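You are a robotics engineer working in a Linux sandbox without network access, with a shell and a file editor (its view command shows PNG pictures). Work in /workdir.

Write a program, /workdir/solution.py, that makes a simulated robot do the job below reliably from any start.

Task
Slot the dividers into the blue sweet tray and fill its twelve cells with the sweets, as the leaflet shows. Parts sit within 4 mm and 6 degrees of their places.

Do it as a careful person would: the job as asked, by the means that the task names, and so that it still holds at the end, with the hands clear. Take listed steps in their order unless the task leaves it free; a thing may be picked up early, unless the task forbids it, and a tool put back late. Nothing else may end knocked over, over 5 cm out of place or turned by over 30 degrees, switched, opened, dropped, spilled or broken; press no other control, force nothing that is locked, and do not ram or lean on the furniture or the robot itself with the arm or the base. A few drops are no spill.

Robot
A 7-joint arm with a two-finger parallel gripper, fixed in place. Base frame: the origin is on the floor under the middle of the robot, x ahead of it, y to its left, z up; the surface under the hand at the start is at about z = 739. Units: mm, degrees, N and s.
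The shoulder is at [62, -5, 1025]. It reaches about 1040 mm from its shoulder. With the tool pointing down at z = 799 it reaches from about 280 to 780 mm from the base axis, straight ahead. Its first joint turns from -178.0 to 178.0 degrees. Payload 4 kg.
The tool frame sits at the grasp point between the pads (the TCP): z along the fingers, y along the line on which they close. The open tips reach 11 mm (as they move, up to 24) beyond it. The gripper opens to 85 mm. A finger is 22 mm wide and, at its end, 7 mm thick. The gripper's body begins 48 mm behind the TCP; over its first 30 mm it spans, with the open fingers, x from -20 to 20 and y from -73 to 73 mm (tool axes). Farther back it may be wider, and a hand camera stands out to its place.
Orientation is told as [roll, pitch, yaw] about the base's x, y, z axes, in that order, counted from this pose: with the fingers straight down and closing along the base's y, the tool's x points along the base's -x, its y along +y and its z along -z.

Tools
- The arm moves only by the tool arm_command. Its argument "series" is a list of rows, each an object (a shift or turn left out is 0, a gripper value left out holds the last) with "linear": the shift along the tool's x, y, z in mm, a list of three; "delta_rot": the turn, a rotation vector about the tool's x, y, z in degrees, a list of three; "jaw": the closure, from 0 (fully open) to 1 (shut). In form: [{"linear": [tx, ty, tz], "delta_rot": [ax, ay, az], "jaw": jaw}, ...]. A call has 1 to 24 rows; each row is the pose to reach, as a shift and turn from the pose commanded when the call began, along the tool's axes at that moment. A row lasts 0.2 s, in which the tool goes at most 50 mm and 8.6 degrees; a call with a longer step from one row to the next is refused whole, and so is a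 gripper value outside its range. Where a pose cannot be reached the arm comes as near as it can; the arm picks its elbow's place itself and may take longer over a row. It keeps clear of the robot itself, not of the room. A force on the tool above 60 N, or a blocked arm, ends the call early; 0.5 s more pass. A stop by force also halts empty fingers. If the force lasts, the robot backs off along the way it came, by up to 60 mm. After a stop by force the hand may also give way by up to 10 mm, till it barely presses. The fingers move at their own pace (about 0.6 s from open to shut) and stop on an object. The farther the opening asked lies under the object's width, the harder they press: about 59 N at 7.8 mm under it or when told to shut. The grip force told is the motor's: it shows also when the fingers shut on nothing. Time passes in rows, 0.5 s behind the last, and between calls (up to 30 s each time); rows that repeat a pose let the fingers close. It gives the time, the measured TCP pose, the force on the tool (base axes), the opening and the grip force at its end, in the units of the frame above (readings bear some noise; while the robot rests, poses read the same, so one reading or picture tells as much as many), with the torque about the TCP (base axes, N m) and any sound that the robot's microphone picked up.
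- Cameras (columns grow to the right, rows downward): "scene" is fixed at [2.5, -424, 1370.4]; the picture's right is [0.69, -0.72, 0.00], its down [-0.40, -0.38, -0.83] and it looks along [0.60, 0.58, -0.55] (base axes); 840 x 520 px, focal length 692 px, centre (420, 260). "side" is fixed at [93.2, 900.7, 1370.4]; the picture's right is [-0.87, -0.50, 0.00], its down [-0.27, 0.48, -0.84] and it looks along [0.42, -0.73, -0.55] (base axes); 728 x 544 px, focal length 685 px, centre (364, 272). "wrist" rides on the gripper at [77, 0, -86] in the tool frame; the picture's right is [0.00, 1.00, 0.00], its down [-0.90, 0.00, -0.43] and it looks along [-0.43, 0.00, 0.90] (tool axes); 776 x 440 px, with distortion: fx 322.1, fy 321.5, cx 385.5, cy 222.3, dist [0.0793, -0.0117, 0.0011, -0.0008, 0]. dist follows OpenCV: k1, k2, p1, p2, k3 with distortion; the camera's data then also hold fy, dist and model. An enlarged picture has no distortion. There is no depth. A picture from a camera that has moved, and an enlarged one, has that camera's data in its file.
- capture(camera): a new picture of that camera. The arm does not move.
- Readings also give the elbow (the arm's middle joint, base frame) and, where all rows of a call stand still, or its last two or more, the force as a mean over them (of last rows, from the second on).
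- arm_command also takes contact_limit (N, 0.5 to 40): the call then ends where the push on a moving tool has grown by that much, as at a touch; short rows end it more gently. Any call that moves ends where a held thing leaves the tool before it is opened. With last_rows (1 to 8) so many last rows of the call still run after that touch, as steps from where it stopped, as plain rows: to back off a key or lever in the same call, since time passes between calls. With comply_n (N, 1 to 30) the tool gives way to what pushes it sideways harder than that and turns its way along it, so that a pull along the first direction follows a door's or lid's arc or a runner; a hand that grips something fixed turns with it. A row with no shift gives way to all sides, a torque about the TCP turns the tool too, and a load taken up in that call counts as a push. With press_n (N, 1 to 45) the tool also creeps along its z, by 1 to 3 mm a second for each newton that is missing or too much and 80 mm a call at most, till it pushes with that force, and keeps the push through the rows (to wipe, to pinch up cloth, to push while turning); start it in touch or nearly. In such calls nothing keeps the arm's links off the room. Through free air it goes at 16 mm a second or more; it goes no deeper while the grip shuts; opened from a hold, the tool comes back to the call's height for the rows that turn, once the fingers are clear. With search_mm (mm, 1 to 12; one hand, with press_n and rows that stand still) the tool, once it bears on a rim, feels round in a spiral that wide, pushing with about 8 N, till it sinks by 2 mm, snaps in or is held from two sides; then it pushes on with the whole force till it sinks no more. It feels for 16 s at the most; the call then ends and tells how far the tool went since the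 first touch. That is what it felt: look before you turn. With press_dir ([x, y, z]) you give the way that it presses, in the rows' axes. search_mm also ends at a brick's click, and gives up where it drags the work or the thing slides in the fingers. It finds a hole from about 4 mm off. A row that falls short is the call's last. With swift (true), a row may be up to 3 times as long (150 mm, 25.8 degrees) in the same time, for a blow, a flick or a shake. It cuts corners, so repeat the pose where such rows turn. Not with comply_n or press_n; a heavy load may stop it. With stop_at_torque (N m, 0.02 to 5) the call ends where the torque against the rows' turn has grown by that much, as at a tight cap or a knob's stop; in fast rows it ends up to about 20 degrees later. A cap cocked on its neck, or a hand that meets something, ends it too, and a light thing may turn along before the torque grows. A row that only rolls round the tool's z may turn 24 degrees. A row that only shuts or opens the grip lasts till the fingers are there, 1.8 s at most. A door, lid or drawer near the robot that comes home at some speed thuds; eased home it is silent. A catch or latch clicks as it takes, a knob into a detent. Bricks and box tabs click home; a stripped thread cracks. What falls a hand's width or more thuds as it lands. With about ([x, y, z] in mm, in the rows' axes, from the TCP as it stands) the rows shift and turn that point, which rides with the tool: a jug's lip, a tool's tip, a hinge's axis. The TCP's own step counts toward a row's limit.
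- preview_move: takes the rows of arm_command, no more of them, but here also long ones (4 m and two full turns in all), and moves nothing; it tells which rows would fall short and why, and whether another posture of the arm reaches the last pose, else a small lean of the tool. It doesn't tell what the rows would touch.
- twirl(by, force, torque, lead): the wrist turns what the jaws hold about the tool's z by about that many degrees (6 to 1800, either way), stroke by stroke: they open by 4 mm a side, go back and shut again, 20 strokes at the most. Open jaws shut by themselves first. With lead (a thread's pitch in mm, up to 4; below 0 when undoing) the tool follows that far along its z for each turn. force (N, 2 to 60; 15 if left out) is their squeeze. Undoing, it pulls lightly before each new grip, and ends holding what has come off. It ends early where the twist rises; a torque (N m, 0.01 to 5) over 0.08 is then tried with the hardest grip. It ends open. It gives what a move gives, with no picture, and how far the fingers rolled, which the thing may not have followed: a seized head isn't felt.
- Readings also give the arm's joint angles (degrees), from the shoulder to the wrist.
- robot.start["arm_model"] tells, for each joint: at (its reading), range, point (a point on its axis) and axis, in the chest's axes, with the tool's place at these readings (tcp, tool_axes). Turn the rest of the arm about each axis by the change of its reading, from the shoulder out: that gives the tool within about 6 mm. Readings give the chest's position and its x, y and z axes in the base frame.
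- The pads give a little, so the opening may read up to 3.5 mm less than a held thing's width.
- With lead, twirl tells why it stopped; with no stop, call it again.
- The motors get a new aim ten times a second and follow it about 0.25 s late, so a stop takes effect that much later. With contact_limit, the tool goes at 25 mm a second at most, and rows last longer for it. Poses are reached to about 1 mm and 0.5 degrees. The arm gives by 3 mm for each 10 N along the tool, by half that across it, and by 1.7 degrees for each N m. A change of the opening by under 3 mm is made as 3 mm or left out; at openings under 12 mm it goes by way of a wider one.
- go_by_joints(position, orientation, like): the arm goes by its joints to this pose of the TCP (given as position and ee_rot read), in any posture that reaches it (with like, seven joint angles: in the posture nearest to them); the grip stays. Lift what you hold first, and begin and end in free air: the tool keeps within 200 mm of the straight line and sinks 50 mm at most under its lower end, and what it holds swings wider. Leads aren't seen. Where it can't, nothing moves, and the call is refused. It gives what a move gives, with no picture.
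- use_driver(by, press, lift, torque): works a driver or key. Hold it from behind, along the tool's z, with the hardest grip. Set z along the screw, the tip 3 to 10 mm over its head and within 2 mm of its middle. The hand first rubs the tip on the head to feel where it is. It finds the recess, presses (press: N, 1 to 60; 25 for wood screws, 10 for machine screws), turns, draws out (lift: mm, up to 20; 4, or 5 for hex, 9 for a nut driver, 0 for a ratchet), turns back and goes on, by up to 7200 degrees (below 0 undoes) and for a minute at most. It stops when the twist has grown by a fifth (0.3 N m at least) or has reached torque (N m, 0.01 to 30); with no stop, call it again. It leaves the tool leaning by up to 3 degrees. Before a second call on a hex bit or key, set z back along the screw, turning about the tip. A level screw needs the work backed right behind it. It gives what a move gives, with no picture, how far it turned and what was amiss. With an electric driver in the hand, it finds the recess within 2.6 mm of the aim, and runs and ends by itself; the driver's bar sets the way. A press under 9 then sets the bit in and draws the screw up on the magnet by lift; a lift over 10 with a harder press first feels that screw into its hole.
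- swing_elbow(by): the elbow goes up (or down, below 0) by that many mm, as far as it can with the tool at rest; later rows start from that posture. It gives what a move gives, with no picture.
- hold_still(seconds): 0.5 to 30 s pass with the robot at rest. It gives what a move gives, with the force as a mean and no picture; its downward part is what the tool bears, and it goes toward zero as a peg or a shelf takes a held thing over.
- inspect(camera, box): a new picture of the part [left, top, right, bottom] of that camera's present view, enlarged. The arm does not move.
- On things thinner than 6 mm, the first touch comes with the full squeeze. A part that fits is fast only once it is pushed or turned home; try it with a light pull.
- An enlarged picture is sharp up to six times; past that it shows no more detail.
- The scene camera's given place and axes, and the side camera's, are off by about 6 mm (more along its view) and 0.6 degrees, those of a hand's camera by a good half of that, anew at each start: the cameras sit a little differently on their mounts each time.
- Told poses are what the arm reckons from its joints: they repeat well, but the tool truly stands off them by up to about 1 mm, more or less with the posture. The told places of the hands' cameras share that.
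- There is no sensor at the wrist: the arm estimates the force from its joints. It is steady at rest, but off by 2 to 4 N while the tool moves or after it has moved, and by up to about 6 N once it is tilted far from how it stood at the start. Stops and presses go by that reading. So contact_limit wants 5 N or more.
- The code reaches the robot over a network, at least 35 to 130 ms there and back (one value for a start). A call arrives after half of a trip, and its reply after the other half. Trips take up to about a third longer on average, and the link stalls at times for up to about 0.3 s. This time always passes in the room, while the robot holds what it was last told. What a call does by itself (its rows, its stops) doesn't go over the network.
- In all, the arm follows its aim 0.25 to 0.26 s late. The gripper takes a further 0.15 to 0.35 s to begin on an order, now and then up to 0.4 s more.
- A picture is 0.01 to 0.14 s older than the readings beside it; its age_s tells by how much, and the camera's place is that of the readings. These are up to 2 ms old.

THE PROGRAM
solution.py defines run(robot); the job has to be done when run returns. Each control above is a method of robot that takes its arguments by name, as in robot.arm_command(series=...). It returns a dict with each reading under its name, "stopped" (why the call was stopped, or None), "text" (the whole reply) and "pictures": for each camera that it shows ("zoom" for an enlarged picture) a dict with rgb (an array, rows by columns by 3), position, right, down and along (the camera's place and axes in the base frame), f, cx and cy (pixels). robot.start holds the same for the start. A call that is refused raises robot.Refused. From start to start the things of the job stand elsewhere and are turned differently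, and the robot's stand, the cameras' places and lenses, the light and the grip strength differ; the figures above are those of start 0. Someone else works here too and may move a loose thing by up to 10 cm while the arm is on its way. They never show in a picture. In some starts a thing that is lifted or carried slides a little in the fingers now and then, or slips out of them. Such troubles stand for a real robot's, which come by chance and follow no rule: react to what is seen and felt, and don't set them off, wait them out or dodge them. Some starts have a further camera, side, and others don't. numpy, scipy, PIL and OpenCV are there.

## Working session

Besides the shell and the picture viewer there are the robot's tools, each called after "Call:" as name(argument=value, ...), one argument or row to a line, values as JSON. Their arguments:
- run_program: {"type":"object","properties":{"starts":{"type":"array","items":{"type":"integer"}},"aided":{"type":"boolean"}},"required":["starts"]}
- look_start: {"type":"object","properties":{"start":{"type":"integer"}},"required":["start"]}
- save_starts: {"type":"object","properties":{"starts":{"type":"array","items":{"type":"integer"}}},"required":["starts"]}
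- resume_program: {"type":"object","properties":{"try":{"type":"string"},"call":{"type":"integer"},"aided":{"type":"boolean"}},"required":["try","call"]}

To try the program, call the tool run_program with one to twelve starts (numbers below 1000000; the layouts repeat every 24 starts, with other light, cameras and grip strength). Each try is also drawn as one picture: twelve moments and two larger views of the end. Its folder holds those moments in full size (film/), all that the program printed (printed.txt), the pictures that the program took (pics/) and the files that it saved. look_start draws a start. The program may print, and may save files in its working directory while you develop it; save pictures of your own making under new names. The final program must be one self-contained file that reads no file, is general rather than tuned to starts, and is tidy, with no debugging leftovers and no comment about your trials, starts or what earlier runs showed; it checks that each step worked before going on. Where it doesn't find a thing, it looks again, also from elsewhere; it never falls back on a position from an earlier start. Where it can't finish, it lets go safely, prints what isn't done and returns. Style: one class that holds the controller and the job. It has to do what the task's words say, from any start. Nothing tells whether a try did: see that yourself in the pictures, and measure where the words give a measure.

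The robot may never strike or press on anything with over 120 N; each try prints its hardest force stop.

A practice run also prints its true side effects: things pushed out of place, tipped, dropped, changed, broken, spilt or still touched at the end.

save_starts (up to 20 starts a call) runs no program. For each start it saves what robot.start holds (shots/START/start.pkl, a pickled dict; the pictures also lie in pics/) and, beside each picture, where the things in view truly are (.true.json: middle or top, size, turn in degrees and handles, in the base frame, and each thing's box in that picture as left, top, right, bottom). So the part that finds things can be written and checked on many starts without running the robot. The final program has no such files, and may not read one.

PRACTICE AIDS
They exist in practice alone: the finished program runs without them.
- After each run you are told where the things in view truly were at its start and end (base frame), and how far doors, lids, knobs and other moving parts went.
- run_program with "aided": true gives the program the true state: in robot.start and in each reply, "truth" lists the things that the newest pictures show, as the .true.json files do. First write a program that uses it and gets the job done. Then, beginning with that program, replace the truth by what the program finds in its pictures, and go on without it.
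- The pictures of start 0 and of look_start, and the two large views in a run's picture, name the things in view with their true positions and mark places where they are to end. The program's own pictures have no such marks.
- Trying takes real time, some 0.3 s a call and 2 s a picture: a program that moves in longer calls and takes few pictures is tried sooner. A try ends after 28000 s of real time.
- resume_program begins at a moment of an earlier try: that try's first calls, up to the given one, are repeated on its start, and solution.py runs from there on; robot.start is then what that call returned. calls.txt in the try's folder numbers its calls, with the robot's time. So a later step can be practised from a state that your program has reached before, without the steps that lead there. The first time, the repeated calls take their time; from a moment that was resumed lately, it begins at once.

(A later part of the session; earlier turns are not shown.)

```bash
cd /workdir; sed -n 621,1220p dev/main.py
```

```text
def spot_plate(views, centre, length, tops):
    """The pose of the likeliest loose divider round a point, or None."""
    guesses = []
    for start, end in spot_edges(views, centre, length):
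        shifts, rolls, sides = np.array(list(product(range(-12, 13, 3), range(0, 360, 6), (-14, 14))), float).T
        plates = np.zeros((len(rolls), 6))
        plates[:, 3:5] = bearing(end - start), np.degrees(np.arctan2(start[2] - end[2], apart(start, end)))
        plates[:, 5] = rolls
        along, down, _ = plate_axes(plates)
        plates[:, :3] = (start + end) / 2 + shifts[:, None] * along + sides[:, None] * down
        lowest = plates[:, 2] - 14 * np.abs(down[:, 2]) - 70 * np.abs(along[:, 2])
        plates = plates[unaccounted(plates, tops) & (lowest > centre[2] - 24)]
        if len(plates):
            scores = plate_scores(views, plates, length)
            guesses.append((scores.max(), plates[scores.argmax()]))
    fits = [fit_plate(views, plate, length) for _, plate in sorted(guesses, key=lambda guess: -guess[0])[:5]]
    return max((fit for fit in fits if unaccounted(fit[1][None], tops)), key=lambda fit: fit[0], default=(0, None))[1]


# ---------------------------------------------------------------- finding the sweets

def spot_sweets(view, centre, half, kinds=MARKS, hidden=2, step=1.25):
    """(score, kind, point) of all that looks like a sweet on a level patch, best first."""
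    points = grid(centre, 0.0, (half, half), step)
    size, pad = len(points), int(30 / step)
    image = np.log(sample(view, grid(centre, 0.0, (half + pad * step,) * 2, step)) + 8)
    image = cv2.GaussianBlur(image, (3, 3), 0.8 / step)

    def ring(channel, radius):
        if radius is None:
            return 0
        shifts = pad + np.round(radius / step * unit(np.arange(0, 360, 22.5))[:, :2]).astype(int)
        return np.stack([channel[i:i + size, j:j + size] for i, j in shifts], -1)

    found = []
    for kind in kinds:
        marks = []
        for colour, radius, other, least, full in kinds[kind]:
            channel = image @ np.float32(colour)
            contrast = np.sort(ring(channel, radius) - ring(channel, other), -1)
            mark = (contrast[..., 1:6].mean(-1) - least) / (full - least)
            marks.append(np.where(np.isnan(contrast[..., -1 - hidden]), 0, mark))
        score = np.minimum(np.min(marks, 0), 1) + 0.1 * marks[0]
        peaks = (score > 0.2) & (score == ndimage.maximum_filter(score, int(30 / step)))
        found += [(float(value), kind, point) for value, point in zip(score[peaks], points[peaks])]
    return sorted(found, key=lambda sweet: -sweet[0])


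def fit_round(view, centre, kind):
    """Middle, radius, roughness and turn of a round sweet's outline on the level of centre."""
    colour, radius, _ = OUTLINES[kind]
    spokes, order = unit(np.arange(0, 360, 2.5)), 2 if kind == "drop" else 1
    for reach in (4.5, 2.0):
        radii = radius + np.arange(-reach - 2, reach + 2, 0.2)
        channel = np.log(sample(view, centre + spokes[:, None] * radii[:, None]) + 25) @ np.float32(colour)
        channel -= channel[:, :1]
        fall = -ndimage.gaussian_filter1d(channel, 3, order=order, truncate=3.3)[:, 10:-10]
        seen = ~np.isnan(fall).any(1)
        if seen.sum() < 30:
            return centre, radius, np.inf, 0.0
        found = radii[10 + fall[seen].argmax(1)] - radius
        design = np.c_[spokes[seen, :2], np.ones(seen.sum())]
        fit = least_squares(lambda x: design @ x - found, np.zeros(3), loss="cauchy", f_scale=0.8)
        centre, radius = centre + [*fit.x[:2], 0], radius + fit.x[2]
    return centre, radius, np.median(np.abs(fit.fun)), 0.0


def tint(rgb):
    """A colour without its brightness."""
    light = np.log(rgb + 25)
    return light - light.mean(-1, keepdims=True)


def fit_square(view, centre, turn=None):
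    """Middle, half width, roughness and turn of a square's top, from the edges whose sides are hidden."""
    spots = np.arange(-12, 12.1)
    own = np.median(tint(np.nan_to_num(sample(view, grid(centre, 0.0, (8, 8), 2.0)))), (0, 1))

    def edges(turn, reach):
        normals = unit(turn + 90.0 * np.arange(4))
        normals = normals[normals @ (view["eye"] - centre) < SQUARE_HALF + 2]
        offsets = np.arange(-reach - 2, reach + 2, 0.2)
        out = (SQUARE_HALF + offsets)[:, None] * normals[:, None, None]
        rgb = sample(view, centre + out + spots[:, None, None] * np.cross(UP, normals)[:, None, None])
        unlike = np.linalg.norm(tint(rgb) - own, axis=-1)
        change = ndimage.gaussian_filter(rgb, (0, 1, 3, 0), order=(0, 0, 1, 0), mode="nearest", truncate=2.5)
        weight = np.minimum(unlike[..., 20:] / 0.08, 1) / (1 + (unlike[..., :-20] / 0.25) ** 4)
        weight *= unlike[..., 20:].max(-1, keepdims=True) > 0
        return normals, offsets[10:-10], np.nan_to_num(np.linalg.norm(change, axis=-1)[..., 10:-10] * weight)

    if turn is None:
        turn = max(np.arange(0, 90, 4.0), key=lambda turn: np.sqrt(edges(turn, 6)[2]).mean(1).max(1).mean())
    for reach in (6.0, 2.0):
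        normals, offsets, rise = edges(turn, reach)
        seen = (rise.max(2) > 0.2 * np.percentile(rise.max(2), 80)).ravel()
        if seen.sum() < 18:
            return centre, SQUARE_HALF, np.inf, turn
        levers = np.tile(-np.radians(spots), len(normals))
        design = np.c_[np.repeat(normals[:, :2], len(spots), 0), levers, np.ones(len(seen))]
        found = offsets[rise.argmax(2)].ravel()
        fit = least_squares(lambda x: np.r_[(design @ x - found)[seen], x * [0.1, 0.1, 0.1, 1]], np.zeros(4),
                            loss="soft_l1", f_scale=0.3)
        centre, turn = centre + [*fit.x[:2], 0], turn + fit.x[2]
    return centre, SQUARE_HALF + fit.x[3], np.median(np.abs(fit.fun)), turn


def measure(view, kind, foot, turn=None):
    """Foot and turn of the upright sweet within a few mm of a foot, or None."""
    _, radius, height = OUTLINES[kind]
    centre = foot + height * UP
    fit = fit_square(view, centre, turn) if kind == "square" else fit_round(view, centre, kind)
    centre, size, roughness, turn = fit
    if roughness > 0.7 or abs(size / radius - 1) > 0.09 or apart(centre, foot) > 8:
        return None
    return centre - height * UP, turn


def locate(view, kind, foot, on_table=True):
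    """Foot and turn of the upright sweet within 15 mm of a foot, or None."""
    marks = MARKS[kind][1:] if kind == "square" and not on_table else MARKS[kind]
    spots = spot_sweets(view, foot + 20 * UP, 15, {kind: marks}, 4, 1.0)
    return measure(view, kind, spots[0][2] - 20 * UP) if spots else None


def off_colour(kind, rgb):
    """How unlike a sweet's case, and its topping, these colours are, from 0 to 1."""
    shade = np.log(rgb + 25) @ np.float32([BRIGHT, PALE, PINK]).T
    excesses = [np.abs(shade - np.clip(shade, *limits)) for limits in SHADES[kind]]
    return [np.nan_to_num(np.minimum(excess @ (3, 5, 10), 1)) for excess in excesses]


def mosaic(views, points):
    """The median colour of points in those views that see them from above."""
    rgb = np.array([sample(view, points) for view in views])
    rgb[np.array([apart(points, view["eye"]) > 300 for view in views])] = np.nan
    return np.take_along_axis(np.sort(rgb, 0), (~np.isnan(rgb)).sum(0, keepdims=True) // 2, 0)[0]


def spot_arrivals(earlier, later, kind, centre):
    """Points where a sweet may lie that the earlier views lack; the clear and central ones first."""
    points = grid(centre, 0.0, (480, 480), 2.5)
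    before, rgb = mosaic(earlier, points), mosaic(later, points)
    ring = np.round(12 * unit(np.arange(0, 360, 30.0))[:, :2]).astype(int)
    contrast = np.sort(difference(rgb, np.array([np.roll(rgb, step, (0, 1)) for step in ring])), 0)[1]
    score = np.minimum(difference(rgb, before), contrast) * (1 - np.minimum(*off_colour(kind, rgb)))
    score = cv2.blur(score * ~np.isnan(rgb[..., 0]), (11, 11))
    peaks = (score > 0.3) & (score == ndimage.maximum_filter(score, 17))
    return points[peaks][np.argsort(apart(points[peaks], centre) / 3000 - score[peaks])]


@cache
def shape(kind, count=160):
    """Corners of a sweet about its middle; points on its skin, their normals, and which are topping."""
    spokes, middle = unit(np.arange(45, 405, 90 if kind == "square" else 22.5)), HEIGHT[kind] / 2
    corners = np.vstack([radius * spokes + (height - middle) * UP for radius, height in PROFILES[kind]])
    planes, levels = ConvexHull(corners).equations, np.linspace(-0.995, 0.995, count)[:, None]
    rays = levels * UP + np.sqrt(1 - levels ** 2) * unit(137.5 * np.arange(count))
    nearness = rays @ planes[:, :3].T / -planes[:, 3]
    skin = rays / nearness.max(1, keepdims=True)
    topping = (skin[:, 2] + middle > 17) & ((apart(skin, UP) < 16) | (kind == "square"))
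    return corners, skin, planes[nearness.argmax(1), :3], topping


def body_scores(views, kind, centres, turns, blur):
    """How well the outline and the colours of a sweet show in the views at each of these poses."""
    corners, skin, normals = (part @ turns.inv().as_matrix() for part in shape(kind)[:3])
    spokes, centres = unit(np.arange(0, 360, 9.0))[:, :2], centres[:, None]
    total = 0
    for view in views:
        sight = view["eye"] - centres.mean((0, 1))
        across = spokes @ np.linalg.svd(sight[None])[2][1:]
        support = (corners @ across.T).max(1)
        reach = 1 / (spokes @ spokes.T / support[:, None]).max(2, keepdims=True)
        inside, outside = (sample(view, centres + (reach + side * blur) * across) for side in (-1, 1))
        rgb = sample(view, centres + skin)
        weight = np.maximum(normals @ sight / np.linalg.norm(sight) - 0.1, 0) * ~np.isnan(rgb[..., 0]) + 1e-6
        case, topping = off_colour(kind, rgb)
        unlike = np.average(np.where(shape(kind)[3], topping, case), 1, weight)
        total += difference(inside, outside).mean(1) - 0.7 * unlike
    return total / len(views)


def oddness(kind, centres, turns, floor, others):
    """A penalty for poses in which a sweet is inside the floor or other sweets, floats, or stands on an edge."""
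    corners = shape(kind)[0] @ turns.inv().as_matrix()
    stance, weight = -corners[..., 2].min(1), np.exp(-corners[..., 2:] / 2)
    gap, support = centres[:, 2] - stance - floor, (corners * weight).sum(1) / weight.sum(1)
    overlaps = [-1 - gap] + [24 - np.linalg.norm(centres - foot - 13 * UP, axis=1) for foot in others]
    return (0.03 * np.maximum(overlaps, 0).sum(0) + 0.012 * np.clip(gap, 0, 6)
            + 0.006 * apart(support, UP) + 0.004 * (stance - 16))


def fit_body(views, kind, foot, others, seed):
    """Score, middle and turn of the sweet that lies anyhow near a point of the floor, bred from random poses."""
    random, flips = np.random.default_rng(seed), Rotation.create_group("O")
    centres = foot + random.uniform((-28, -28, 10), (28, 28, 50), (6000, 3))
    turns = Rotation.random(len(centres), random)
    for scale in np.geomspace(4, 0.4, 24):
        scores = body_scores(views, kind, centres, turns, max(scale, 1.3))
        scores -= oddness(kind, centres, turns, foot[2], others)
        best = scores.max(), centres[scores.argmax()], turns[scores.argmax()]
        parents = random.choice(scores.argsort()[-int(20 * scale):], 500)
        shifts, twists = random.normal(size=(2, 500, 3)) * random.uniform(0, scale, (500, 1))
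        flip = np.where(random.random(500) < 0.3, random.integers(24, size=500), flips.magnitude().argmin())
        centres, turns = centres[parents] + shifts, turns[parents] * Rotation.from_rotvec(0.1 * twists) * flips[flip]
    return best


# ---------------------------------------------------------------- the controller and the job

class TrayFiller:
    """Drives the arm, keeps track of what lies where, and does the job."""

    def __init__(self, robot):
        self.robot = robot
        self.reading = robot.start
        self.aim = self.hand()  # The position and axes from which the next rows count.
        self.pose = pose_of(*self.hand())
        self.opening = WIDE_OPEN
        self.mount = np.zeros(6)  # The wrist camera's shift and turn; zero until it is calibrated.
        self.held = None  # "divider", a kind of sweet or None.
        self.load = None  # The point, in tool axes, by which the held thing is placed.
        self.tray = None  # [x, y, table height, heading]
        self.side = 1  # 1 if the camera turns to the left for the long dividers, -1 if to the right.
        self.rack = None  # [x, y, height of the dividers' tops, heading]
        self.slot = len(RACK)  # The rack's slot that the present divider comes from.
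        self.slotted = []
        self.sweets = []  # The loose sweets, each with its kind, foot and turn.
        self.filled = {}  # For each filled cell, its sweet's misplacement.
        self.clutter = np.zeros((0, 3))  # Points on all else that stands on the table.
        self.surveys = []  # The views of the first and of the latest survey.
        self.tried = []  # Where sweets have been reached for.
        self.searched = []  # Where fallen sweets have been looked for.

    # ------------------------------------------------------------ moving

    def hand(self):
        """Measured position and axes of the tool."""
        turn = Rotation.from_euler("xyz", self.reading["ee_rot"], degrees=True)
        return np.array(self.reading["position"], float), turn.as_matrix() * [-1, 1, -1]

    def move(self, *route, opening=None, stride=36.0, touch=None):
        """Takes the hand along the route; False if it was stopped or fell short."""
        poses = steps([self.pose, *route], stride) + [route[-1]] * (1 if opening is None else 4)
        options = {} if touch is None else {"contact_limit": touch}
        jaw = {} if opening is None else {"jaw": 1 - opening / WIDE_OPEN}
        self.opening = self.opening if opening is None else opening
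        for first in range(0, len(poses), 24):
            (origin, axes), part = self.aim, poses[first:first + 24]
            rows = [{"linear": ((pose[:3] - origin) @ axes).tolist(), **jaw,
                     "delta_rot": Rotation.from_matrix(axes.T @ tool_axes(*pose[3:])).as_rotvec(degrees=True).tolist()}
                    for pose in part]
            self.reading = self.robot.arm_command(series=rows, **options)
            if self.arrived(part[-1]):
                continue
            if "left the tool" not in (self.reading["stopped"] or "") or (self.held and not self.holding()):
                return False
            reached = np.linalg.norm(np.array(part) - self.pose, axis=1).argmin()
            return self.move(*poses[min(first + reached + 1, len(poses) - 1):], stride=stride + 9, touch=touch)
        return True

    def arrived(self, pose):
        """Keeps track of the commanded pose, from which the next rows count."""
        (position, axes), wanted = self.hand(), tool_axes(*pose[3:])
        miss, twist = position - pose[:3], Rotation.from_matrix(axes @ wanted.T).as_rotvec()
< truncated lines 266-323 >
...lf.pose, 120 * UP - 80 * unit(self.tray[3])), 40))
            self.take_posture(bearing(goal[:3] - SHOULDER))
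        raise RuntimeError("the arm does not get to where it has to work")

    # ------------------------------------------------------------ looking

    def view_of(self, picture):
        view = make_view(picture, self.mount)
        blank_hand(view, *self.hand(), self.reading["opening"], 1.0 if self.mount.any() else 6.0)
        return view

    def look(self):
        return self.view_of(self.robot.capture(camera="wrist")["pictures"]["wrist"])

    def look_from(self, eye, heading, lean=25.0):
        """A view from as near to a camera place as the arm gets."""
        opening = WIDE_OPEN if self.opening < WIDE_OPEN and not self.held else None
        while lean > 0 and wrist_bend(pose_at(eye, heading, lean, CAMERA)) < LEAST_BEND + 5:
            lean -= 1
        self.travel(into_reach(pose_at(eye, heading, lean, CAMERA)), opening)
        return self.look()

    def look_down(self, point, heading, aside=0 * UP):
        """A close view of a point, from as nearly straight above it, or a spot aside, as reach and room allow."""
        options = []
        for turn, lean, back in product((0, -30, 30, -60, 60), (5, 15, 25, 35, 45), (0, 35, 70)):
            wanted = point + aside + 205 * UP - back * unit(self.tray[3])
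            pose = into_reach(pose_at(wanted, heading + turn, lean, CAMERA))
            eye = pose[:3] + tool_axes(*pose[3:]) @ CAMERA
            askew = abs(pose[4] - 22 - 0.28 * (point - eye) @ unit(pose[3]))
            cost = apart(eye, point + aside) + 0.2 * (abs(turn) + askew) + 5 * max(askew - 19, 0)
            options.append((cost + strain(pose), pose))
        _, pose = cheapest(options, lambda pose: 3 * crowding(clearance(pose, WIDE_OPEN, self.clutter) - 10))
        self.travel(pose, WIDE_OPEN)
        return self.look()

    def in_tray(self, right, ahead, up):
        """The point at these distances from the middle of the tray's underside."""
        return self.tray[:3] + right * unit(self.tray[3] - 90) + ahead * unit(self.tray[3]) + up * UP

    def tray_coordinates(self, points):
        return (points - self.tray[:3]) @ np.array([unit(self.tray[3] - 90), unit(self.tray[3]), UP]).T

    def find_tray(self):
        """Finds the tray and returns a view from straight above it."""
        def guesses():
            if self.tray is not None:
                yield self.tray
            for camera in self.robot.start["pictures"]:
                yield spot_tray(make_view(self.robot.capture(camera=camera)["pictures"][camera]), table)
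            for out in (0.0, 35.0, 70.0, -35.0):
                yield np.r_[(SHOULDER + 580 * unit(out))[:2], table, out]

        table = self.tray[2] if self.mount.any() else ROUGH_TABLE
        for guess in guesses():
            if guess is not None and self.tray is None:
                self.take_posture(bearing(guess[:3] - SHOULDER))
            for _ in range(3):
                if guess is None:
                    break
                self.tray = guess
                view = self.look_from(self.in_tray(0, -50, 320), guess[3])
                guess = spot_tray(view, table)
                fit = fit_tray(view, self.tray if guess is None else guess, 14, not self.mount.any())
                if fit and len(set(fit[2])) == 4 and apart(fit[0], self.tray) < 25:
                    self.tray = fit[0]
                    return view
        raise RuntimeError("the tray was not found")

    def calibrate(self):
        """Measures the tray, the table's height and how the wrist camera sits on its mount."""
        views = [self.find_tray()]
        side = self.side = 1 if wrap(bearing(self.tray[:3] - SHOULDER) - self.tray[3]) > 0 else -1
        for eye, turn, lean in (((-30 * side, -40, 320), -90 * side, 25), ((0, 45, 260), 0, 5),
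                                ((90 * side, -30, 260), 90 * side, 42), ((30 * side, -40, 320), 90 * side, 25)):
            views.append(self.look_from(self.in_tray(*eye), self.tray[3] + turn, lean))
        fits = [fit_tray(view, self.tray, 14, True) for view in views]
        if sum(fit is not None for fit in fits) < 5:
            return False
        self.tray, self.mount = solve_mount(views, fits)
        return True

    def track_tray(self, view):
        """Follows the tray in a close view; False if it had to be looked for from above."""
        fit = fit_tray(view, self.tray, 8)
        if fit is None:
            self.find_tray()
            return False
        self.tray = np.r_[fit[0][:2], self.tray[2], fit[0][3]]
        return True

    # ------------------------------------------------------------ dividers

    def sight_divider(self, slot):
        """Middle of the top edge of the divider in a slot of the rack and the heading along it, or None."""
        top, heading = self.in_rack(slot), self.rack[3] + 90 * self.side
        view = self.look_from(top + (RACK[slot] - 5) * UP - 6 * unit(heading), heading)
        return fit_divider(view, top, heading, RACK[slot])

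    def track_rack(self, slot):
        """Follows the rack by the divider in a slot; False if that is not seen."""
        found = self.sight_divider(slot)
        if found:
            self.rack[3] = found[1] - 90 * self.side
            self.rack[:3] += found[0] - self.in_rack(slot)
        return found is not None

    def in_rack(self, slot):
        """The middle of the top edge of the divider in a slot of the rack."""
        return self.rack[:3] + RACK_PITCH * (slot - 2) * unit(self.rack[3])

    def find_rack(self):
        """Measures the next divider, and looks for the rack from several places if that is not seen."""
        for attempt, right in enumerate((0, 0, -60, 60, 0)):
            if attempt or self.rack is None:
                centre = self.in_tray(right, -205, RACK_TOP)
                view = self.look_from(centre + 290 * UP - 15 * (1 + attempt) * unit(self.tray[3]), self.tray[3], 20)
                self.rack = spot_rack(view, centre, self.tray[3], range(self.slot + 1))
            if self.rack is not None and self.track_rack(self.slot):
                return
        raise RuntimeError("a divider was not found in the rack")

    def back_in_rack(self, slot):
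        """Whether a divider that has fallen stands in its slot again, as seen from two sides."""
        found = self.sight_divider(slot)
        if found is None:
            return False
        view = self.look_from(found[0] + 230 * UP + 75 * unit(self.rack[3]), self.rack[3], 5)
        top, heading, share = fit_edge(view, *found, RACK[slot])
        return share > 0.6 and apart(top, found[0]) < 1.3 and abs(heading - found[1]) < 0.6

    def take_divider(self, lean):
        """Lifts a divider out of the rack."""
        for _ in range(4):
            self.find_rack()
            pose = pose_at(self.in_rack(self.slot), self.rack[3] + 90 * self.side, lean, edge_in_hand(lean))
            self.travel(shifted(pose, 35 * UP), opening=16)
            if self.move(pose, touch=8) and self.pinch_divider(0, edge_in_hand(lean)):
                self.move(shifted(pose, 45 * UP), stride=12)
                return
            self.release(16)
        raise RuntimeError("a divider could not be taken from the rack")

    def pinch_divider(self, opening, load):
        """Closes the jaws on a divider; False if there is none between them."""
        self.grip(opening)
        self.held, self.load = "divider", load
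        return self.holding()

    def insert_divider(self, length, place, turn, lean, sweep):
        """Dips the held divider's leading end in, slides it to the wall, levels it and seats it."""
        def pose(shift, height, dip=0.0):
            heading = self.tray[3] + turn
            corner = length / 2 * unit(heading) - PLATE_HEIGHT * UP
            spot = self.load + corner @ tool_axes(heading, lean)
            point = self.in_tray(*CELL * np.array(place), height) + (length / 2 + shift) * unit(heading)
            return pose_at(point, heading, lean - np.degrees(dip / length), spot)

        for _ in range(2):
            camera_ahead = tool_axes(0, lean)[0] @ (CAMERA - self.load)
            if not self.travel(into_reach(pose(length / 2 - 8 - 1.5 * lean - camera_ahead, 50), -5)):
                return False
            if self.track_tray(self.look()):
                break
        if not self.move(pose(-sweep, 38, 12)):
            return False
        self.move(pose(-sweep, 25, 12), pose(sweep - 0.5, 25, 12), stride=3, touch=6)
        reached = (self.pose - pose(0, 25, 12))[:3]
        if reached[2] > 2.5 or not self.held:
            return False
        shift = reached @ unit(self.tray[3] + turn)
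        self.move(pose(shift, 23), pose(shift - 1, 19), pose(shift - 1, TRAY_FLOOR - 2), stride=3, touch=14)
        position, axes = self.hand()
        return self.held and (position + axes @ self.load)[2] - self.tray[2] < GRID_TOP + 7

    def press_home(self, top, heading, lean):
        """Presses on a divider's top edge with one of the shut pads; returns how far it stands above that point."""
        pose = pose_at(top, heading, lean, np.array([-9 * np.sign(lean), 3.5, tip_reach(0)]))
        self.travel(shifted(pose, 18 * UP), opening=0)
        self.move(shifted(pose, -3 * UP), touch=10, stride=4)
        proud = self.hand()[0][2] - pose[2]
        self.rise(50)
        return proud

    def divider_seated(self, view, length, place):
        """Whether a divider's top edge shows along its place."""
        top = self.in_tray(*CELL * np.array(place), TRAY_FLOOR + PLATE_HEIGHT)
        direction = self.tray[3] + 90 * (length == LONG)
        centre, found, share = fit_edge(view, top, direction, length)
        return share > 0.5 and apart(centre, top) < 2 and abs(found - direction) < 1.5

    def let_go_of_divider(self):
        """Opens and lifts the hand; False if the divider clung to a pad and is in the hand again."""
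        load = self.load
        self.release(16)
        return not self.pinch_divider(0, load)

    def slot_divider(self, length, place):
        """Takes the next divider from the rack, slots it in and checks by touch and sight that it is home."""
        top, turn = self.place_of(place, GRID_TOP), 90.0 * self.side * (length == LONG)
        lean = min(range(0, 31, 2), key=lambda lean: beyond_reach(
            pose_at(top + 25 * UP + 8 * unit(bearing(top - SHOULDER)), self.tray[3] + turn, lean - 4, np.zeros(3))))
        self.slot -= 1
        self.take_divider(lean)
        for _ in range(5):
            if not self.held:
                self.retrieve_divider(length, lean)
            for sweep in (2.0, 5.0):
                if self.held and self.insert_divider(length, place, turn, lean, sweep) and self.let_go_of_divider():
                    top = self.place_of(place, GRID_TOP) - 15 * (length == LONG) * unit(self.tray[3] + turn)
                    proud = self.press_home(top, self.tray[3] + turn, lean)
                    if proud < 3 and self.divider_seated(self.find_tray(), length, place):
                        self.slotted.append((length, place))
                        return
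                self.rise(62, stride=10)
            if self.held:
                self.load = self.load - PLATE_HEIGHT * tool_axes(0, lean)[2]
                self.lay_on_tray(0, lean, 25)
        raise RuntimeError("a divider does not go into its slots")

    # ------------------------------------------------------------ a divider that has fallen

    def standing_edges(self):
        """Points along the top edges of the dividers that stand in the rack and in the tray."""
        edges = [row(self.in_rack(slot), self.rack[3] + 90, RACK[slot]) for slot in range(self.slot)]
        return np.vstack(edges + [row(self.place_of(place, GRID_TOP), self.tray[3] + 90 * (length == LONG), length)
                                  for length, place in self.slotted])

    def look_round(self, point, heading, height):
        """Three views of a point from different sides."""
        right, ahead = unit(heading - 90), unit(heading)
        right *= np.sign(right @ (SHOULDER - point))
        return [self.look_from(point + height * (UP + aside * right + beyond * ahead), heading, 20 - 50 * beyond)
                for aside, beyond in ((0, 0), (0.2, 0.35), (0.2, -0.35))]

    def find_plate(self, length, guess):
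        """The pose of the loose divider: near a guess, else where a search finds it."""
        def guesses():
            yield guess
            for right, ahead in ((0, -150), (0, -30), (130, -130), (-130, -130)):
                centre = self.in_tray(right, ahead, 20)
                yield spot_plate(self.look_round(centre, self.tray[3], 290), centre, length, self.standing_edges())

        self.find_tray()
        for plate in guesses():
            if plate is not None:
                out = bearing(plate[:3] - SHOULDER)
                views = self.look_round(plate[:3], out + wrap(plate[3] + 90 - out, 180), 220)
                score, plate = fit_plate(views, plate, length)
                if score > 1.35 and unaccounted(plate[None], self.standing_edges()):
                    return plate
        raise RuntimeError("a divider that has fallen was not found")

    def surroundings(self, outline):
        """Points on all that stands round a fallen thing, and on the floors under it."""
        def on_rack(shift, half, height):
            centre = np.r_[self.rack[:2], self.tray[2] + height] + shift * unit(self.rack[3] + 90)
            return grid(centre, self.rack[3], half, 4.25).reshape(-1, 3)

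        base = on_rack(0, RACK_HALF, RACK_FLOOR)
        combs = [on_rack(end * (RACK_HALF[0] - COMB_WIDTH / 2), (COMB_WIDTH / 2, RACK_HALF[1]), COMB_TOP)
                 for end in (-1, 1)]
        known = np.vstack([base, self.standing_edges(), outline])
        self.clutter = self.clutter[cKDTree(known[:, :2]).query(self.clutter[:, :2])[0] > 20]
        things = [self.obstacles(None), *combs, base - 4 * UP, self.standing_edges(), self.standing_edges() - 12 * UP,
                  frame(self.in_tray(0, 0, 15), self.tray[3], TRAY_HALF - 3)]
        turn = Rotation.from_euler("z", self.tray[3], degrees=True)
        things += [self.place_of(cell, TRAY_FLOOR + HEIGHT[kind] / 2) + turn.apply(shape(kind)[1])
                   for kind in FILLING for cell in FILLING[kind] if cell in self.filled]
        floors = [base, grid(self.in_tray(0, 0, TRAY_FLOOR), self.tray[3], TRAY_HALF, 5.0),
                  grid(np.r_[outline.mean(0)[:2], self.tray[2]], 0.0, (140, 140), 5.0)]
        return np.vstack(things), np.vstack([floor.reshape(-1, 3) for floor in floors])

    def off_centre(self, shift):
        """The cost of holding a divider so far ahead of its middle while it is put across the tray."""
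        pose = pose_at(self.in_tray(0, CROSSWISE + shift, GRID_TOP + 35), self.tray[3], 0, np.zeros(3))
        return 5 * beyond_reach(pose) + 0.15 * abs(shift)
```

```bash
cd /workdir; sed -n 1221,1900p dev/main.py
```

```text
    def plan_face_grasp(self, plate, length, points):
        """The cost, pose and opening for taking a loose divider by its faces, which tips it up on its far edge."""
        def tightness(grasp):
            pose, opening = grasp
            before = shifted(pose, -16 * tool_axes(*pose[3:])[:, 2])
            return pinching(min(clearance(before, opening, points), clearance(pose, opening, points)))

        along, down, _ = plate_axes(plate)
        options = []
        for end, tilt in product((-1, 1), np.linspace(-57, 57, 13)):
            _, across, ahead = tool_axes(*pose_along(plate[:3], end * along, np.zeros(3), tilt)[3:]).T
            away = down * np.sign(down @ ahead)
            tip = np.degrees(np.arcsin(away @ across))
            if abs(tip) < 5 or (abs(tip) < 39 and ahead[2] < away[2]):
                spot = np.array([0, -np.clip(tip / 15, -2, 2), 12 + PLATE_HEIGHT * (away @ ahead)])
                for shift in np.arange(10 - length / 2, length / 2 - 9, 10):
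                    edge = plate[:3] + shift * end * along + PLATE_HEIGHT / 2 * away
                    pose = pose_along(edge, end * along, spot, tilt)
                    cost = 0.2 * abs(tip) + 0.1 * abs(tilt) + self.off_centre(shift) + 12 * (down @ ahead < 0)
                    options.append((cost + strain(pose), (pose, 13 + 2 * PLATE_HEIGHT * abs(away @ across))))
        return cheapest(options, tightness)

    def plan_edge_grasp(self, plate, length, points):
        """The cost, pose and opening for taking a loose divider that lies about flat by its edges."""
        along, down, _ = plate_axes(plate)
        if abs(down[2]) >= 0.6:
            return np.inf, None
        opening = PLATE_HEIGHT * np.hypot(*down[:2]) + 7
        spot = np.array([0, 0, tip_reach(opening) - PLATE_HEIGHT / 2 * abs(down[2]) - 4])
        options = []
        for end, shift in product((-1, 1), np.linspace(10 - length / 2, length / 2 - 10, 15)):
            pose = pose_along(plate[:3] + shift * end * along, end * along, spot)
            wrong_way_round = end * self.side * np.cross(along, down)[2] < 0
            cost = 0.2 * strain(pose) + 5 * beyond_reach(pose) + self.off_centre(shift) + 25 * wrong_way_round
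            options.append((cost, (pose, opening)))
        return cheapest(options, lambda grasp: pinching(
            min(clearance(grasp[0], opening - shut, points) for shut in (0, 9))))

    def plan_push(self, plate, length, things, floors):
        """The first and last pose of the shut fingers that push a loose divider lengthwise till an end is free."""
        along, down, _ = plate_axes(plate)
        out, nearest = bearing(plate[:3] - SHOULDER), cKDTree(things)
        options = []
        for ahead, way in product((along, -along), (26, 40, 55)):
            moved = shifted(plate, way * ahead)
            room = nearest.query(np.linspace(plate, moved, 9)[:, :3] + length / 2 * ahead)[0].min()
            grasping = min(self.plan_edge_grasp(moved, length, things)[0],
                           self.plan_face_grasp(moved, length, np.vstack([things, floors]))[0])
            cost = 0.3 * way + 40 * (room < 7) + grasping
            for aside in (0, -4, 4):
                point = plate[:3] - (length / 2 + 13) * ahead + aside * down - 3 * UP
                first = pose_at(point, out + wrap(plate[3] + 90 - out, 180), 0, np.array([0, 0, tip_reach(0)]))
                options.append((cost + strain(first), (first, shifted(first, (way + 6) * ahead))))
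        return cheapest(options, lambda poses: pinching(
            min(clearance(pose, 0, things) for pose in np.linspace(*poses, 5))))[1]

    def take_by_faces(self, plate, pose, opening):
        """Lifts a loose divider by its faces; False if it is not in the hand afterward."""
        axes = tool_axes(*pose[3:])
        before = shifted(pose, -16 * axes[:, 2])
        self.travel(into_reach(shifted(before, 75 * UP)), opening=opening)
        self.move(shifted(before, 35 * UP), before, pose, touch=9, stride=5)
        foot = np.array([(plate[:3] - self.pose[:3]) @ axes[:, 0], 0, PLATE_HEIGHT + 10])
        return (np.linalg.norm((self.pose - pose)[:3]) < 6 and self.pinch_divider(0, foot)
                and self.reading["opening"] < 4 and self.move(into_reach(shifted(self.pose, 50 * UP), -5), stride=12))

    def regrip(self, lean):
        """Stands the held divider across the tray and takes it anew, as out of the rack; False if it was lost."""
        stand = self.in_tray(CELL / 2 * self.side, CROSSWISE, GRID_TOP)
        pose = pose_at(stand, self.tray[3], 0, self.load)
        if not self.travel(shifted(pose, 20 * UP)):
            return False
        self.move(pose, touch=6, stride=4)
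        self.held = self.load = None
        self.grip(13)
        pose = pose_at(stand + PLATE_HEIGHT * UP, self.tray[3], lean, edge_in_hand(lean))
        return self.move(pose, stride=8) and self.pinch_divider(0, edge_in_hand(lean)) and self.rise(62, stride=12)

    def take_by_edges(self, plate, pose, opening):
        """Lifts a loose divider by its edges; False if it is not in the hand afterward, or not alone."""
        self.travel(into_reach(shifted(pose, 45 * UP), -5), opening=opening)
        self.move(pose, touch=6, stride=4)
        middle = (plate[:3] - self.pose[:3]) @ tool_axes(*pose[3:])
        return (self.pinch_divider(opening - 9.5, middle) and self.reading["opening"] < PLATE_HEIGHT + 1.4
                and self.move(into_reach(shifted(pose, 50 * UP), -5), stride=12))

    def lay_on_tray(self, aside, lean, roll):
        """Lays the held divider flat across the tray, where a finger gets under it; returns its pose or None."""
        point = self.in_tray(aside * self.side, CROSSWISE, GRID_TOP + 2)
        pose = pose_at(point, self.tray[3], lean, self.load, roll * self.side)
        if not self.travel(into_reach(shifted(pose, 25 * UP), -5)):
            return None
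        self.move(pose, touch=7, stride=4)
        self.release(50)
        return np.r_[self.in_tray(PLATE_HEIGHT / 2 * self.side, CROSSWISE, GRID_TOP + 1), self.tray[3], 0, 0]

    def push(self, first, last):
        """Lowers the shut fingers at the first pose and moves them gently to the last."""
        self.travel(into_reach(shifted(first, 45 * UP), -5), opening=0)
        self.move(first, touch=6, stride=4)
        self.move(self.pose + last - first, touch=8, stride=4)

    def retrieve_divider(self, length, lean):
        """Picks up a divider that has fallen, so that it hangs upright in the hand."""
        self.rise(50)
        if self.back_in_rack(self.slot):
            self.take_divider(lean)
            return
        self.survey()
        guess = None
        for _ in range(12):
            if self.slot:
                self.track_rack(0)
            plate, guess = self.find_plate(length, guess), None
            things, floors = self.surroundings(plate_outline(plate, length))
            face_cost, faces = self.plan_face_grasp(plate, length, np.vstack([things, floors]))
            edge_cost, edges = self.plan_edge_grasp(plate, length, things)
            if min(face_cost, edge_cost) > NO_ROOM:
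                self.push(*self.plan_push(plate, length, things, floors))
                guess = plate
            elif face_cost > min(edge_cost + 25, NO_ROOM):
                if self.take_by_edges(plate, *edges):
                    guess = self.lay_on_tray(PLATE_HEIGHT / 2, 0, 0)
            elif self.take_by_faces(plate, *faces):
                if plate_axes(plate)[1] @ self.hand()[1][:, 2] < 0:
                    guess = self.lay_on_tray(PLATE_HEIGHT, 0, -25)
                elif self.regrip(lean):
                    return
            self.release(max(self.opening + 9, 16) if self.held else self.opening)
        raise RuntimeError("a divider that has fallen could not be picked up")

    # ------------------------------------------------------------ sweets

    def survey(self):
        """Maps the loose sweets and all else that stands on the table."""
        self.rise(60)
        sightings, cloud, views = [], [], []
        right, ahead = unit(self.tray[3] - 90), unit(self.tray[3])
        for side, depth, lean in ((1, -200, 10), (1, 0, 33), (-1, 0, 33), (-1, -200, 10)):
            pose = into_reach(pose_at(self.in_tray(250 * side, depth, 360), self.tray[3], lean, CAMERA), 45)
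            for shift in (-55 * side * right, 0 * UP, (45 if depth else -45) * ahead):
                self.travel(shifted(pose, shift), WIDE_OPEN if self.opening < WIDE_OPEN else None)
                views.append(self.look())
                sightings += spot_sweets(views[-1], np.r_[views[-1]["eye"][:2], self.tray[2] + 20], 220)
            points = relief([views[-2], views[-3], views[-1]], self.tray[2], self.tray[3])
            cloud.append(self.without_ghosts(points, views[-2]["eye"]))
        self.surveys[1:], self.sweets = [views], []
        for score, kind, point in sorted(sightings, key=lambda sighting: (sighting[1] == "square") - sighting[0]):
            alike = [other for _, sort, other in sightings if sort == kind and apart(other, point) < 12]
            if score > 0.45 and len(alike) > 1:
                self.note_sweet(kind, np.median(alike, 0) - 20 * UP)
        self.map_clutter(np.vstack(cloud))

    def without_ghosts(self, points, eye):
        """Leaves out the points that may be false matches on the repeating patterns of tray and rack."""
        behind = eye + (points - eye) * (eye[2] - self.tray[2] - TRAY_HEIGHT) / (eye[2] - points[:, 2:])
        over_rack = (apart(behind, self.rack) < 160) & (points[:, 2] > self.rack[2] + 10)
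        return points[~over_rack & ~self.over_tray(behind, 6)]

    def map_clutter(self, cloud):
        """Keeps the points that are on neither tray nor sweets, filled in downward and up the leaflets."""
        cloud = cloud[(cKDTree(cloud).query_ball_point(cloud, 10, return_length=True) > 20) & ~self.over_tray(cloud, 6)]
        for sweet in self.sweets:
            cloud = cloud[apart(cloud, sweet["foot"]) > 31]
        cloud[:, 2] = np.maximum(cloud[:, 2] - self.tray[2], 8)
        cloud = grounded(np.unique(np.round(cloud / 2), axis=0) * 2)
        leaflets = cloud[cloud[:, 2] > np.where(self.tray_coordinates(cloud)[:, 1] > 100, 50, 100)]
        cloud = np.vstack([cloud] + [leaflets + up * (UP + 0.45 * unit(self.tray[3])) for up in range(20, 200, 20)])
        cloud = np.unique(np.round(cloud / 4), axis=0) * 4
        cloud = np.vstack([cloud - down * UP for down in (0, 15, 30, 45)])
        cloud = cloud[(cloud[:, 2] > 0) & (cloud[:, 2] < 300)]
        self.clutter = cloud[np.unique(np.round(cloud / 7), axis=0, return_index=True)[1]] + self.tray[2] * UP

    def vacant(self, kind):
        return [cell for cell in FILLING[kind] if cell not in self.filled]

    def missing(self, kind):
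        """Whether fewer loose sweets of a kind are known than cells wait for one."""
        return len(self.vacant(kind)) > sum(sweet["kind"] == kind for sweet in self.sweets)

    def note_sweet(self, kind, foot):
        """Adds a sweet to the loose ones, if it is new and one of its kind is missing."""
        new = all(apart(sweet["foot"], foot) > 25 for sweet in self.sweets)
        if new and self.missing(kind) and not self.over_tray(foot):
            self.sweets.append({"kind": kind, "foot": foot, "turn": 0.0})

    def over_tray(self, points, margin=0.0):
        return (np.abs(self.tray_coordinates(points)[..., :2]) < TRAY_HALF + margin).all(-1)

    def obstacles(self, sweet):
        """Points on all that the hand has to miss as it takes this sweet."""
        points = [self.clutter]
        for height in (8, 20, 31):
            points.append(frame(self.in_tray(0, 0, height), self.tray[3], TRAY_HALF))
            points += [other["foot"] + height * UP + 23 * unit(np.arange(0, 360, 15.0))
                       for other in self.sweets if other is not sweet]
        return np.vstack(points)

    def place_of(self, cell, height=TRAY_FLOOR):
        return self.in_tray(*CELL * np.array(cell), height)

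    def cell_pose(self, cell, turn, lean, foot):
        """The pose that holds a sweet over its place, as deep in the cell as the fingers go."""
        pose = pose_at(self.place_of(cell), self.tray[3] + turn, lean, foot)
        shoulder = np.array([-7.4 * np.sign(lean), 0, tip_reach(40) - THIN_TIP])
        pose[2] = pose_at(self.place_of(cell, GRID_TOP + 1.5), 0, lean, shoulder)[2]
        return pose

    def plan_placing(self, kind, cell, lean, heading=None):
        """The cost of the best way into a cell at this lean, and its turn against the tray."""
        options = []
        for turn in (0, -90, 90) if kind == "square" else (-45, 45, -135, 135):
            pose = self.cell_pose(cell, turn, lean, foot_in_hand(kind, lean))
            swing = 0 if heading is None else abs(pose[3] - heading)
            options.append((strain(pose) + crowding(clearance(pose, LET_GO[kind], self.clutter)) + 0.06 * swing, turn))
        return min(options)

    def handicaps(self, kind, cell):
        """How much more the way into a cell costs at each of the leans than at the best one."""
        costs = np.array([self.plan_placing(kind, cell, lean)[0] for lean in LEANS])
        return costs - costs.min()

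    def plan_grasp(self, sweet, cell):
        """The pose that takes a sweet with most room, if possible so that it can go on to the cell."""
        kind, foot = sweet["kind"], sweet["foot"]
        points, out = self.obstacles(sweet), bearing(foot - SHOULDER)
        points = points[apart(points, foot) < 300]
        options = []
        for lean, placing in zip(LEANS, np.minimum(self.handicaps(kind, cell), RELAY_COST)):
            spot = foot_in_hand(kind, lean)
            for heading in out + np.arange(-90, 91, 15.0) + wrap(sweet["turn"] - out, 15):
                pose = pose_at(foot, heading, lean, spot)
                if beyond_reach(pose) < 9:
                    skew = span(sweet, pose) - WIDTH[kind]
                    options.append((strain(pose) + 0.4 * abs(lean - 8) + placing + 3 * skew, pose))
        if not options:
            raise RuntimeError(f"a {kind} lies out of reach")
        return cheapest(options, lambda pose: crowding(
            min(clearance(shifted(pose, up * UP), span(sweet, pose) + 10, points) for up in (0, 40))))[1]

    def choose_sweet(self, kind, cell):
        """The loose sweet that is handiest for a cell, freshly measured, or None if it has gone."""
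        def cost(sweet):
            return apart(sweet["foot"], self.place_of(cell)) + 500 * visits(self.tried, sweet["foot"])

        sweet = min((sweet for sweet in self.sweets if sweet["kind"] == kind), key=cost, default=None)
        if sweet is None:
            return None
        view = self.look_down(sweet["foot"], bearing(sweet["foot"] - SHOULDER))
        found = locate(view, kind, sweet["foot"])
        self.tried += [sweet["foot"]] * (1 if found else 2)
        if found is None:
            return None
< truncated lines 254-350 >
..._ in range(2):
            self.move(pose, touch=6, stride=5)
            if not self.held or self.hand()[0][2] > pose[2] + 4:
                return False
            self.follow_load(self.look())
            pose = self.cell_pose(cell, turn, lean, self.load)
            if apart(pose, self.hand()[0]) < 1.2:
                break
        self.release(LET_GO[kind])
        return True

    def nudge(self, kind, top, shift, twist=0.0):
        """Slides and turns a sweet with the fingertips on its top: by touch, or by height if it is soft."""
        heading = self.tray[3] + wrap(bearing(shift) + 90 - self.tray[3], 180)

        def pose(point, turned, lean):
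            return pose_at(point, turned, lean, np.array([-9 * np.sign(lean), 0, tip_reach(16)]))

        turned, lean = min(product((heading, self.tray[3]), range(0, 51, 5)),
                           key=lambda way: strain(pose(top, *way)) + way[1] + 0.1 * abs(way[0] - heading))
        first = pose(top, turned, lean)
        self.travel(shifted(first, 15 * UP), opening=16)
        self.move(shifted(first, 2 * UP), touch=5, stride=4)
        touched = not self.move(shifted(first, (-3.5 if kind == "tart" else -9) * UP), touch=5, stride=1)
        depth = first[2] - self.pose[2] + 1.2 * touched
        self.move(shifted(first, -depth * UP), pose(top + shift - depth * UP, turned + twist, lean), stride=1.5)
        self.rise(50, stride=10)

    def cell_empty(self, view, cell):
        """Whether all that shows of a cell's floor is smooth."""
        floor = grid(self.place_of(cell), self.tray[3], (24, 24), 1.0)
        mouth = self.tray_coordinates(floor + (view["eye"] - floor) * PLATE_HEIGHT / (view["eye"] - floor)[..., 2:])
        in_sight = (np.abs(mouth[..., :2] - CELL * np.array(cell)) < 23).all(-1)
        slope = ndimage.gaussian_gradient_magnitude(np.log(sample(view, floor)[..., 0] + 25), 1.0, truncate=2)
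        return np.mean(slope[in_sight] > 0.1) < 0.08

    def look_into(self, cell, heading):
        """A close view of a cell, in which the tray has been measured anew."""
        view = self.look_down(self.place_of(cell, 0), heading)
        return view if self.track_tray(view) else self.look_down(self.place_of(cell, 0), self.tray[3])

    def misplacement(self, kind, cell, foot, turn):
        """How far a sweet sits off its place, as a share of the 4 mm and 6 degrees that are allowed."""
        return max(apart(foot, self.place_of(cell)) / 4, (kind == "square") * abs(wrap(turn - self.tray[3], 90)) / 6)

    def settle(self, kind, cell):
        """Checks that a sweet stands upright in its cell, centres it if need be, and notes how well it sits."""
        self.filled.pop(cell, None)
        for nudges in range(5):
            found = locate(self.look_into(cell, self.pose[3]), kind, self.place_of(cell), False)
            if found is None:
                return False
            off = self.misplacement(kind, cell, *found)
            if off < 0.7 or nudges == 4:
                self.filled[cell] = off
                return True
            self.nudge(kind, found[0] + HEIGHT[kind] * UP, self.place_of(cell) - found[0],
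                       (kind == "square") * wrap(self.tray[3] - found[1], 90))

    def as_expected(self, view, kind, cell):
        """Whether a cell that was filled shows its sweet well placed, and any other its bare floor."""
        if cell not in self.filled:
            return self.cell_empty(view, cell)
        found = locate(view, kind, self.place_of(cell), False)
        return found is not None and self.misplacement(kind, cell, *found) < 0.8

    def check_cells(self, kinds):
        """Looks into all cells and settles the sweets of these kinds; returns where something lies amiss."""
        doubtful, perched, marks = [], [], {kind: MARKS[kind] for kind in kinds}
        for side in (-1, 1):
            view = self.look_into((side, 0), self.tray[3])
            doubtful += [(kind, cell) for kind in FILLING for cell in FILLING[kind]
                         if cell[0] * side > 0 and not self.as_expected(view, kind, cell)]
            spots = spot_sweets(view, self.place_of((side, 0), GRID_TOP + 20), 110, marks)
            perched += [point for score, _, point in spots if score > 0.6 and self.over_tray(point)
                        and all(apart(self.place_of(cell), point) > 20 for cell in self.filled)]
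        unsettled = [cell for kind, cell in doubtful if not (kind in kinds and self.settle(kind, cell))]
        return perched + [self.place_of(cell) for cell in unsettled]

    def bring_sweet(self, kind, cell):
        """Brings a sweet into a cell, by way of the table if it has to be taken anew; False if that failed."""
        for relays in range(3):
            sweet = self.choose_sweet(kind, cell)
            if sweet is None:
                return False
            if not self.take_sweet(sweet, cell):
                self.release(self.opening + 12)
                return False
            handicap = np.interp(self.pose[4], LEANS, self.handicaps(kind, cell))
            if self.opening <= HOLD[kind] and handicap <= RELAY_COST * (1 + relays):
                self.sweets = [other for other in self.sweets if other is not sweet]
                return self.put_sweet(kind, cell) and self.settle(kind, cell)
            sweet["foot"] = self.set_down(sweet, self.pose[4])
        return False

    def fill(self, kind):
        """Fills the empty cells for a kind of sweet."""
        setbacks = 0
        while self.vacant(kind):
            if not self.bring_sweet(kind, self.vacant(kind)[0]):
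                setbacks += 1
                if setbacks > 12:
                    raise RuntimeError(f"a {kind} could not be put in its cell")
                self.let_go()
                self.take_stock(kind)

    # ------------------------------------------------------------ a sweet that has fallen

    def known_feet(self):
        return [sweet["foot"] for sweet in self.sweets] + [self.place_of(cell) for cell in self.filled]

    def take_stock(self, kind):
        """Finds out anew where the sweets are, and gets back one of this kind that cannot be taken as it lies."""
        guesses = self.check_cells([kind])
        self.survey()
        awkward = [sweet["foot"] for sweet in self.sweets
                   if sweet["kind"] == kind and visits(self.tried, sweet["foot"]) > 2]
        self.sweets = [sweet for sweet in self.sweets if not visits(awkward, sweet["foot"])]
        if self.missing(kind):
            arrivals = spot_arrivals(self.surveys[0], self.surveys[-1], kind, self.in_tray(0, -60, 15))
            new = [point for point in arrivals if not visits(self.known_feet(), point)]
            new.sort(key=lambda point: visits(self.searched, point) + 0.5 * self.over_tray(point, 5))
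            guesses += awkward + new[:4]
        self.retrieve_sweet(kind, guesses)

    def find_body(self, kind, guesses):
        """Middle and turn of a sweet that lies anyhow near one of the guesses, or None."""
        known, fits = self.known_feet(), []
        for guess in guesses:
            foot = np.r_[guess[:2], self.tray[2] + TRAY_FLOOR * self.over_tray(guess)]
            out = bearing(guess - SHOULDER)
            self.searched.append(guess)
            views = [self.look_down(foot, out, 60 * unit(out + turn)) for turn in (120, 0, -120)]
            if self.over_tray(foot):
                self.track_tray(min(views, key=lambda view: apart(view["eye"], self.tray)))
            fits.append(max((fit_body(views, kind, foot, known, seed) for seed in range(3)), key=lambda fit: fit[0]))
            if fits[-1][0] > 0.62:
                break
        score, *body = max(fits, key=lambda fit: fit[0], default=[0])
        return body if score > 0.52 else None

    def plan_body_grasp(self, kind, centre, turn, points, earlier):
        """How tight the best grasp on a sweet that lies anyhow is; its pose, the width there and the opening."""
        def tightness(grasp):
            pose, width, opening = grasp
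            return pinching(min(clearance(shifted(pose, lift * UP), gap, points)
                                for lift, gap in ((0, width), (0, opening), (20, opening))))

        def repeats(grasp):
            return sum(np.abs(grasp[0] - pose).max() < 12 for pose in earlier)

        skin, options = centre + turn.apply(shape(kind, 2000)[1]), []
        headings = bearing(centre - SHOULDER) + np.arange(-105, 106, 5.0)
        for heading, lean in product(headings, (-40, -30, -15, 0, 8, 15, 30, 40, 50)):
            axes = tool_axes(heading, lean)
            x, y, z = np.abs(turn.inv().apply(axes[:, 1]))
            skew = np.degrees(np.arccos(min(max(x, y, z) if kind == "square" else max(np.hypot(x, y), z), 1)))
            askew = righting(kind, turn.apply(UP) @ axes)[0]
            cost = strain(pose_at(centre, heading, lean, 15 * UP)) + 1.5 * skew + 0.6 * askew
            for aim in (centre, centre + 6 * UP):
                _, across, along = ((skin - aim) @ axes)[np.abs((skin - aim) @ axes[:, 0]) < 11].T
                for overlap in np.arange(5.5, 11 - along.min(), 2.5):
                    width, higher = (np.ptp(across[along < along.min() + overlap - back]) for back in (1, 4.5))
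                    pose = pose_at(aim, heading, lean, (tip_reach(width) - along.min() - overlap) * UP)
                    options += [(cost + 300 / overlap + 4 * (width - higher) ** 2 - slack, (pose, width, width + slack))
                                for slack in (10, 4, 1) if width - higher < 5]
        _, grasp = cheapest(options, lambda grasp: tightness(grasp) + 20 * repeats(grasp))
        return tightness(grasp), grasp

    def retrieve_sweet(self, kind, guesses):
        """Stands a sweet that has tipped over, or lies on something, upright on a free spot."""
        grasps = []
        for _ in range(8):
            body = self.find_body(kind, guesses)
            if body is None:
                return
            centre, turn = body
            skin, foot, guesses = centre + turn.apply(shape(kind)[1]), np.r_[centre[:2], self.tray[2]], [centre]
            upright = turn.apply(UP)[2] > 0.97 and skin[:, 2].min() < foot[2] + 8
            if upright and self.adopt(kind, foot, bearing(turn.apply(unit(0.0)))):
                return
            things, floors = self.surroundings(skin)
            near = apart(things, centre) < things[:, 2] - foot[2] + 110
            points = np.vstack([things[near], floors[apart(floors, centre) < 45]])
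            cost, (pose, width, opening) = self.plan_body_grasp(kind, centre, turn, points, grasps)
            shifts = grid(0 * UP, 0.0, (14, 14), 0.5).reshape(-1, 3)
            shift = shifts[cKDTree(things[:, :2]).query((centre + shifts)[:, :2])[0].argmax()]
            if cost > NO_ROOM and np.linalg.norm(shift) > 2:
                self.nudge(kind, np.r_[centre[:2], skin[:, 2].max()], shift)
                continue
            grasps.append(pose)
            self.travel(shifted(pose, 40 * UP), opening=opening)
            if self.move(pose, touch=6, stride=4) or self.pose[2] < pose[2] + 3:
                self.pinch(width - (3 + min(len(grasps), 3) if kind == "tart" else 14))
                guesses.insert(0, self.stand_up(kind, centre, turn))
            self.rise(60, stride=10)
        raise RuntimeError(f"a {kind} that has fallen could not be set upright")

    def adopt(self, kind, foot, turn):
        """Takes an upright sweet as it stands, if that is in a cell of its own or on the table."""
        for cell in self.vacant(kind):
            if self.misplacement(kind, cell, foot, turn) < 0.7:
                self.filled[cell] = 0.7
                return True
        if self.over_tray(foot) or visits(self.tried, foot) > 2:
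            return False
        self.note_sweet(kind, foot)
        self.clutter = self.clutter[apart(self.clutter, foot) > 31]
        return True

    def stand_up(self, kind, centre, turn):
        """Lifts the sweet between the pads and sets it down as upright as the hand allows; returns where."""
        position, axes = self.hand()
        up = turn.apply(UP) @ axes
        askew, lean, roll = righting(kind, up)
        corners, level = turn.apply(shape(kind)[0]) @ axes, tool_axes(0, lean, roll)[2]
        self.held, self.load = kind, (centre - position) @ axes + ((corners @ level).min() - abs(roll) / 8) * level
        self.move(shifted(self.pose, (CARRY + 15) * UP), stride=8)
        if not self.held:
            self.release(self.opening + 12)
            return centre
        if askew < 40:
            spot = self.set_down(None, lean, roll)
        else:  # It may need another turn, so its top has to point sideways, where the hand leans farthest.
            spot = self.set_down(None, lean, roll, (0,) if abs(up[1]) > 0.7 else (-80, 80), (480, 620))
        self.tried = [foot for foot in self.tried if apart(foot, spot) > 40]
        return spot

    # ------------------------------------------------------------ the job

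    def let_go(self):
        """Sets down what the hand still holds, and lifts the hand clear."""
        if self.held:
            self.rise(CARRY + 20, stride=10)
        if self.held == "divider":
            self.load = self.load - PLATE_HEIGHT * tool_axes(0, self.pose[4])[2]
            self.lay_on_tray(0, self.pose[4], 25)
        elif self.held:
            self.set_down(None, self.pose[4])
        self.rise(50)

    def undone(self):
        """What is left of the job, in words."""
        counts = {"dividers not slotted in": len(DIVIDERS) - len(self.slotted)}
        for kind, cells in FILLING.items():
            counts[f"{kind}s not in their cells"] = len(self.vacant(kind))
            counts[f"{kind}s off centre"] = sum(self.filled.get(cell, 0) > 1 for cell in cells)
        return "; ".join(f"{what}: {count}" for what, count in counts.items() if count)

    def work(self):
        """Does the leaflet's steps in order and ends with the hand well above the tray."""
        if not any(self.calibrate() for _ in range(3)):
            raise RuntimeError("the tray could not be measured")
        for length, place in DIVIDERS:
            self.slot_divider(length, (self.side * place[0], place[1]))
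        self.surveys.clear()
        self.survey()
        for _ in range(3):
            for kind in FILLING:
                self.fill(kind)
            if not self.check_cells(FILLING):
                break
        self.find_tray()

    def run(self):
        """Does the job. Whatever stops it, the hand lets go safely and what is left is told."""
        try:
            self.work()
        except Exception as trouble:
            print(f"Stopped: {trouble}.")
            if self.mount.any():
                with suppress(RuntimeError, self.robot.Refused):
                    self.let_go()
        print(f"Not done ({self.undone()})." if self.undone() else "The tray is filled.")


def run(robot):
    TrayFiller(robot).run()
```

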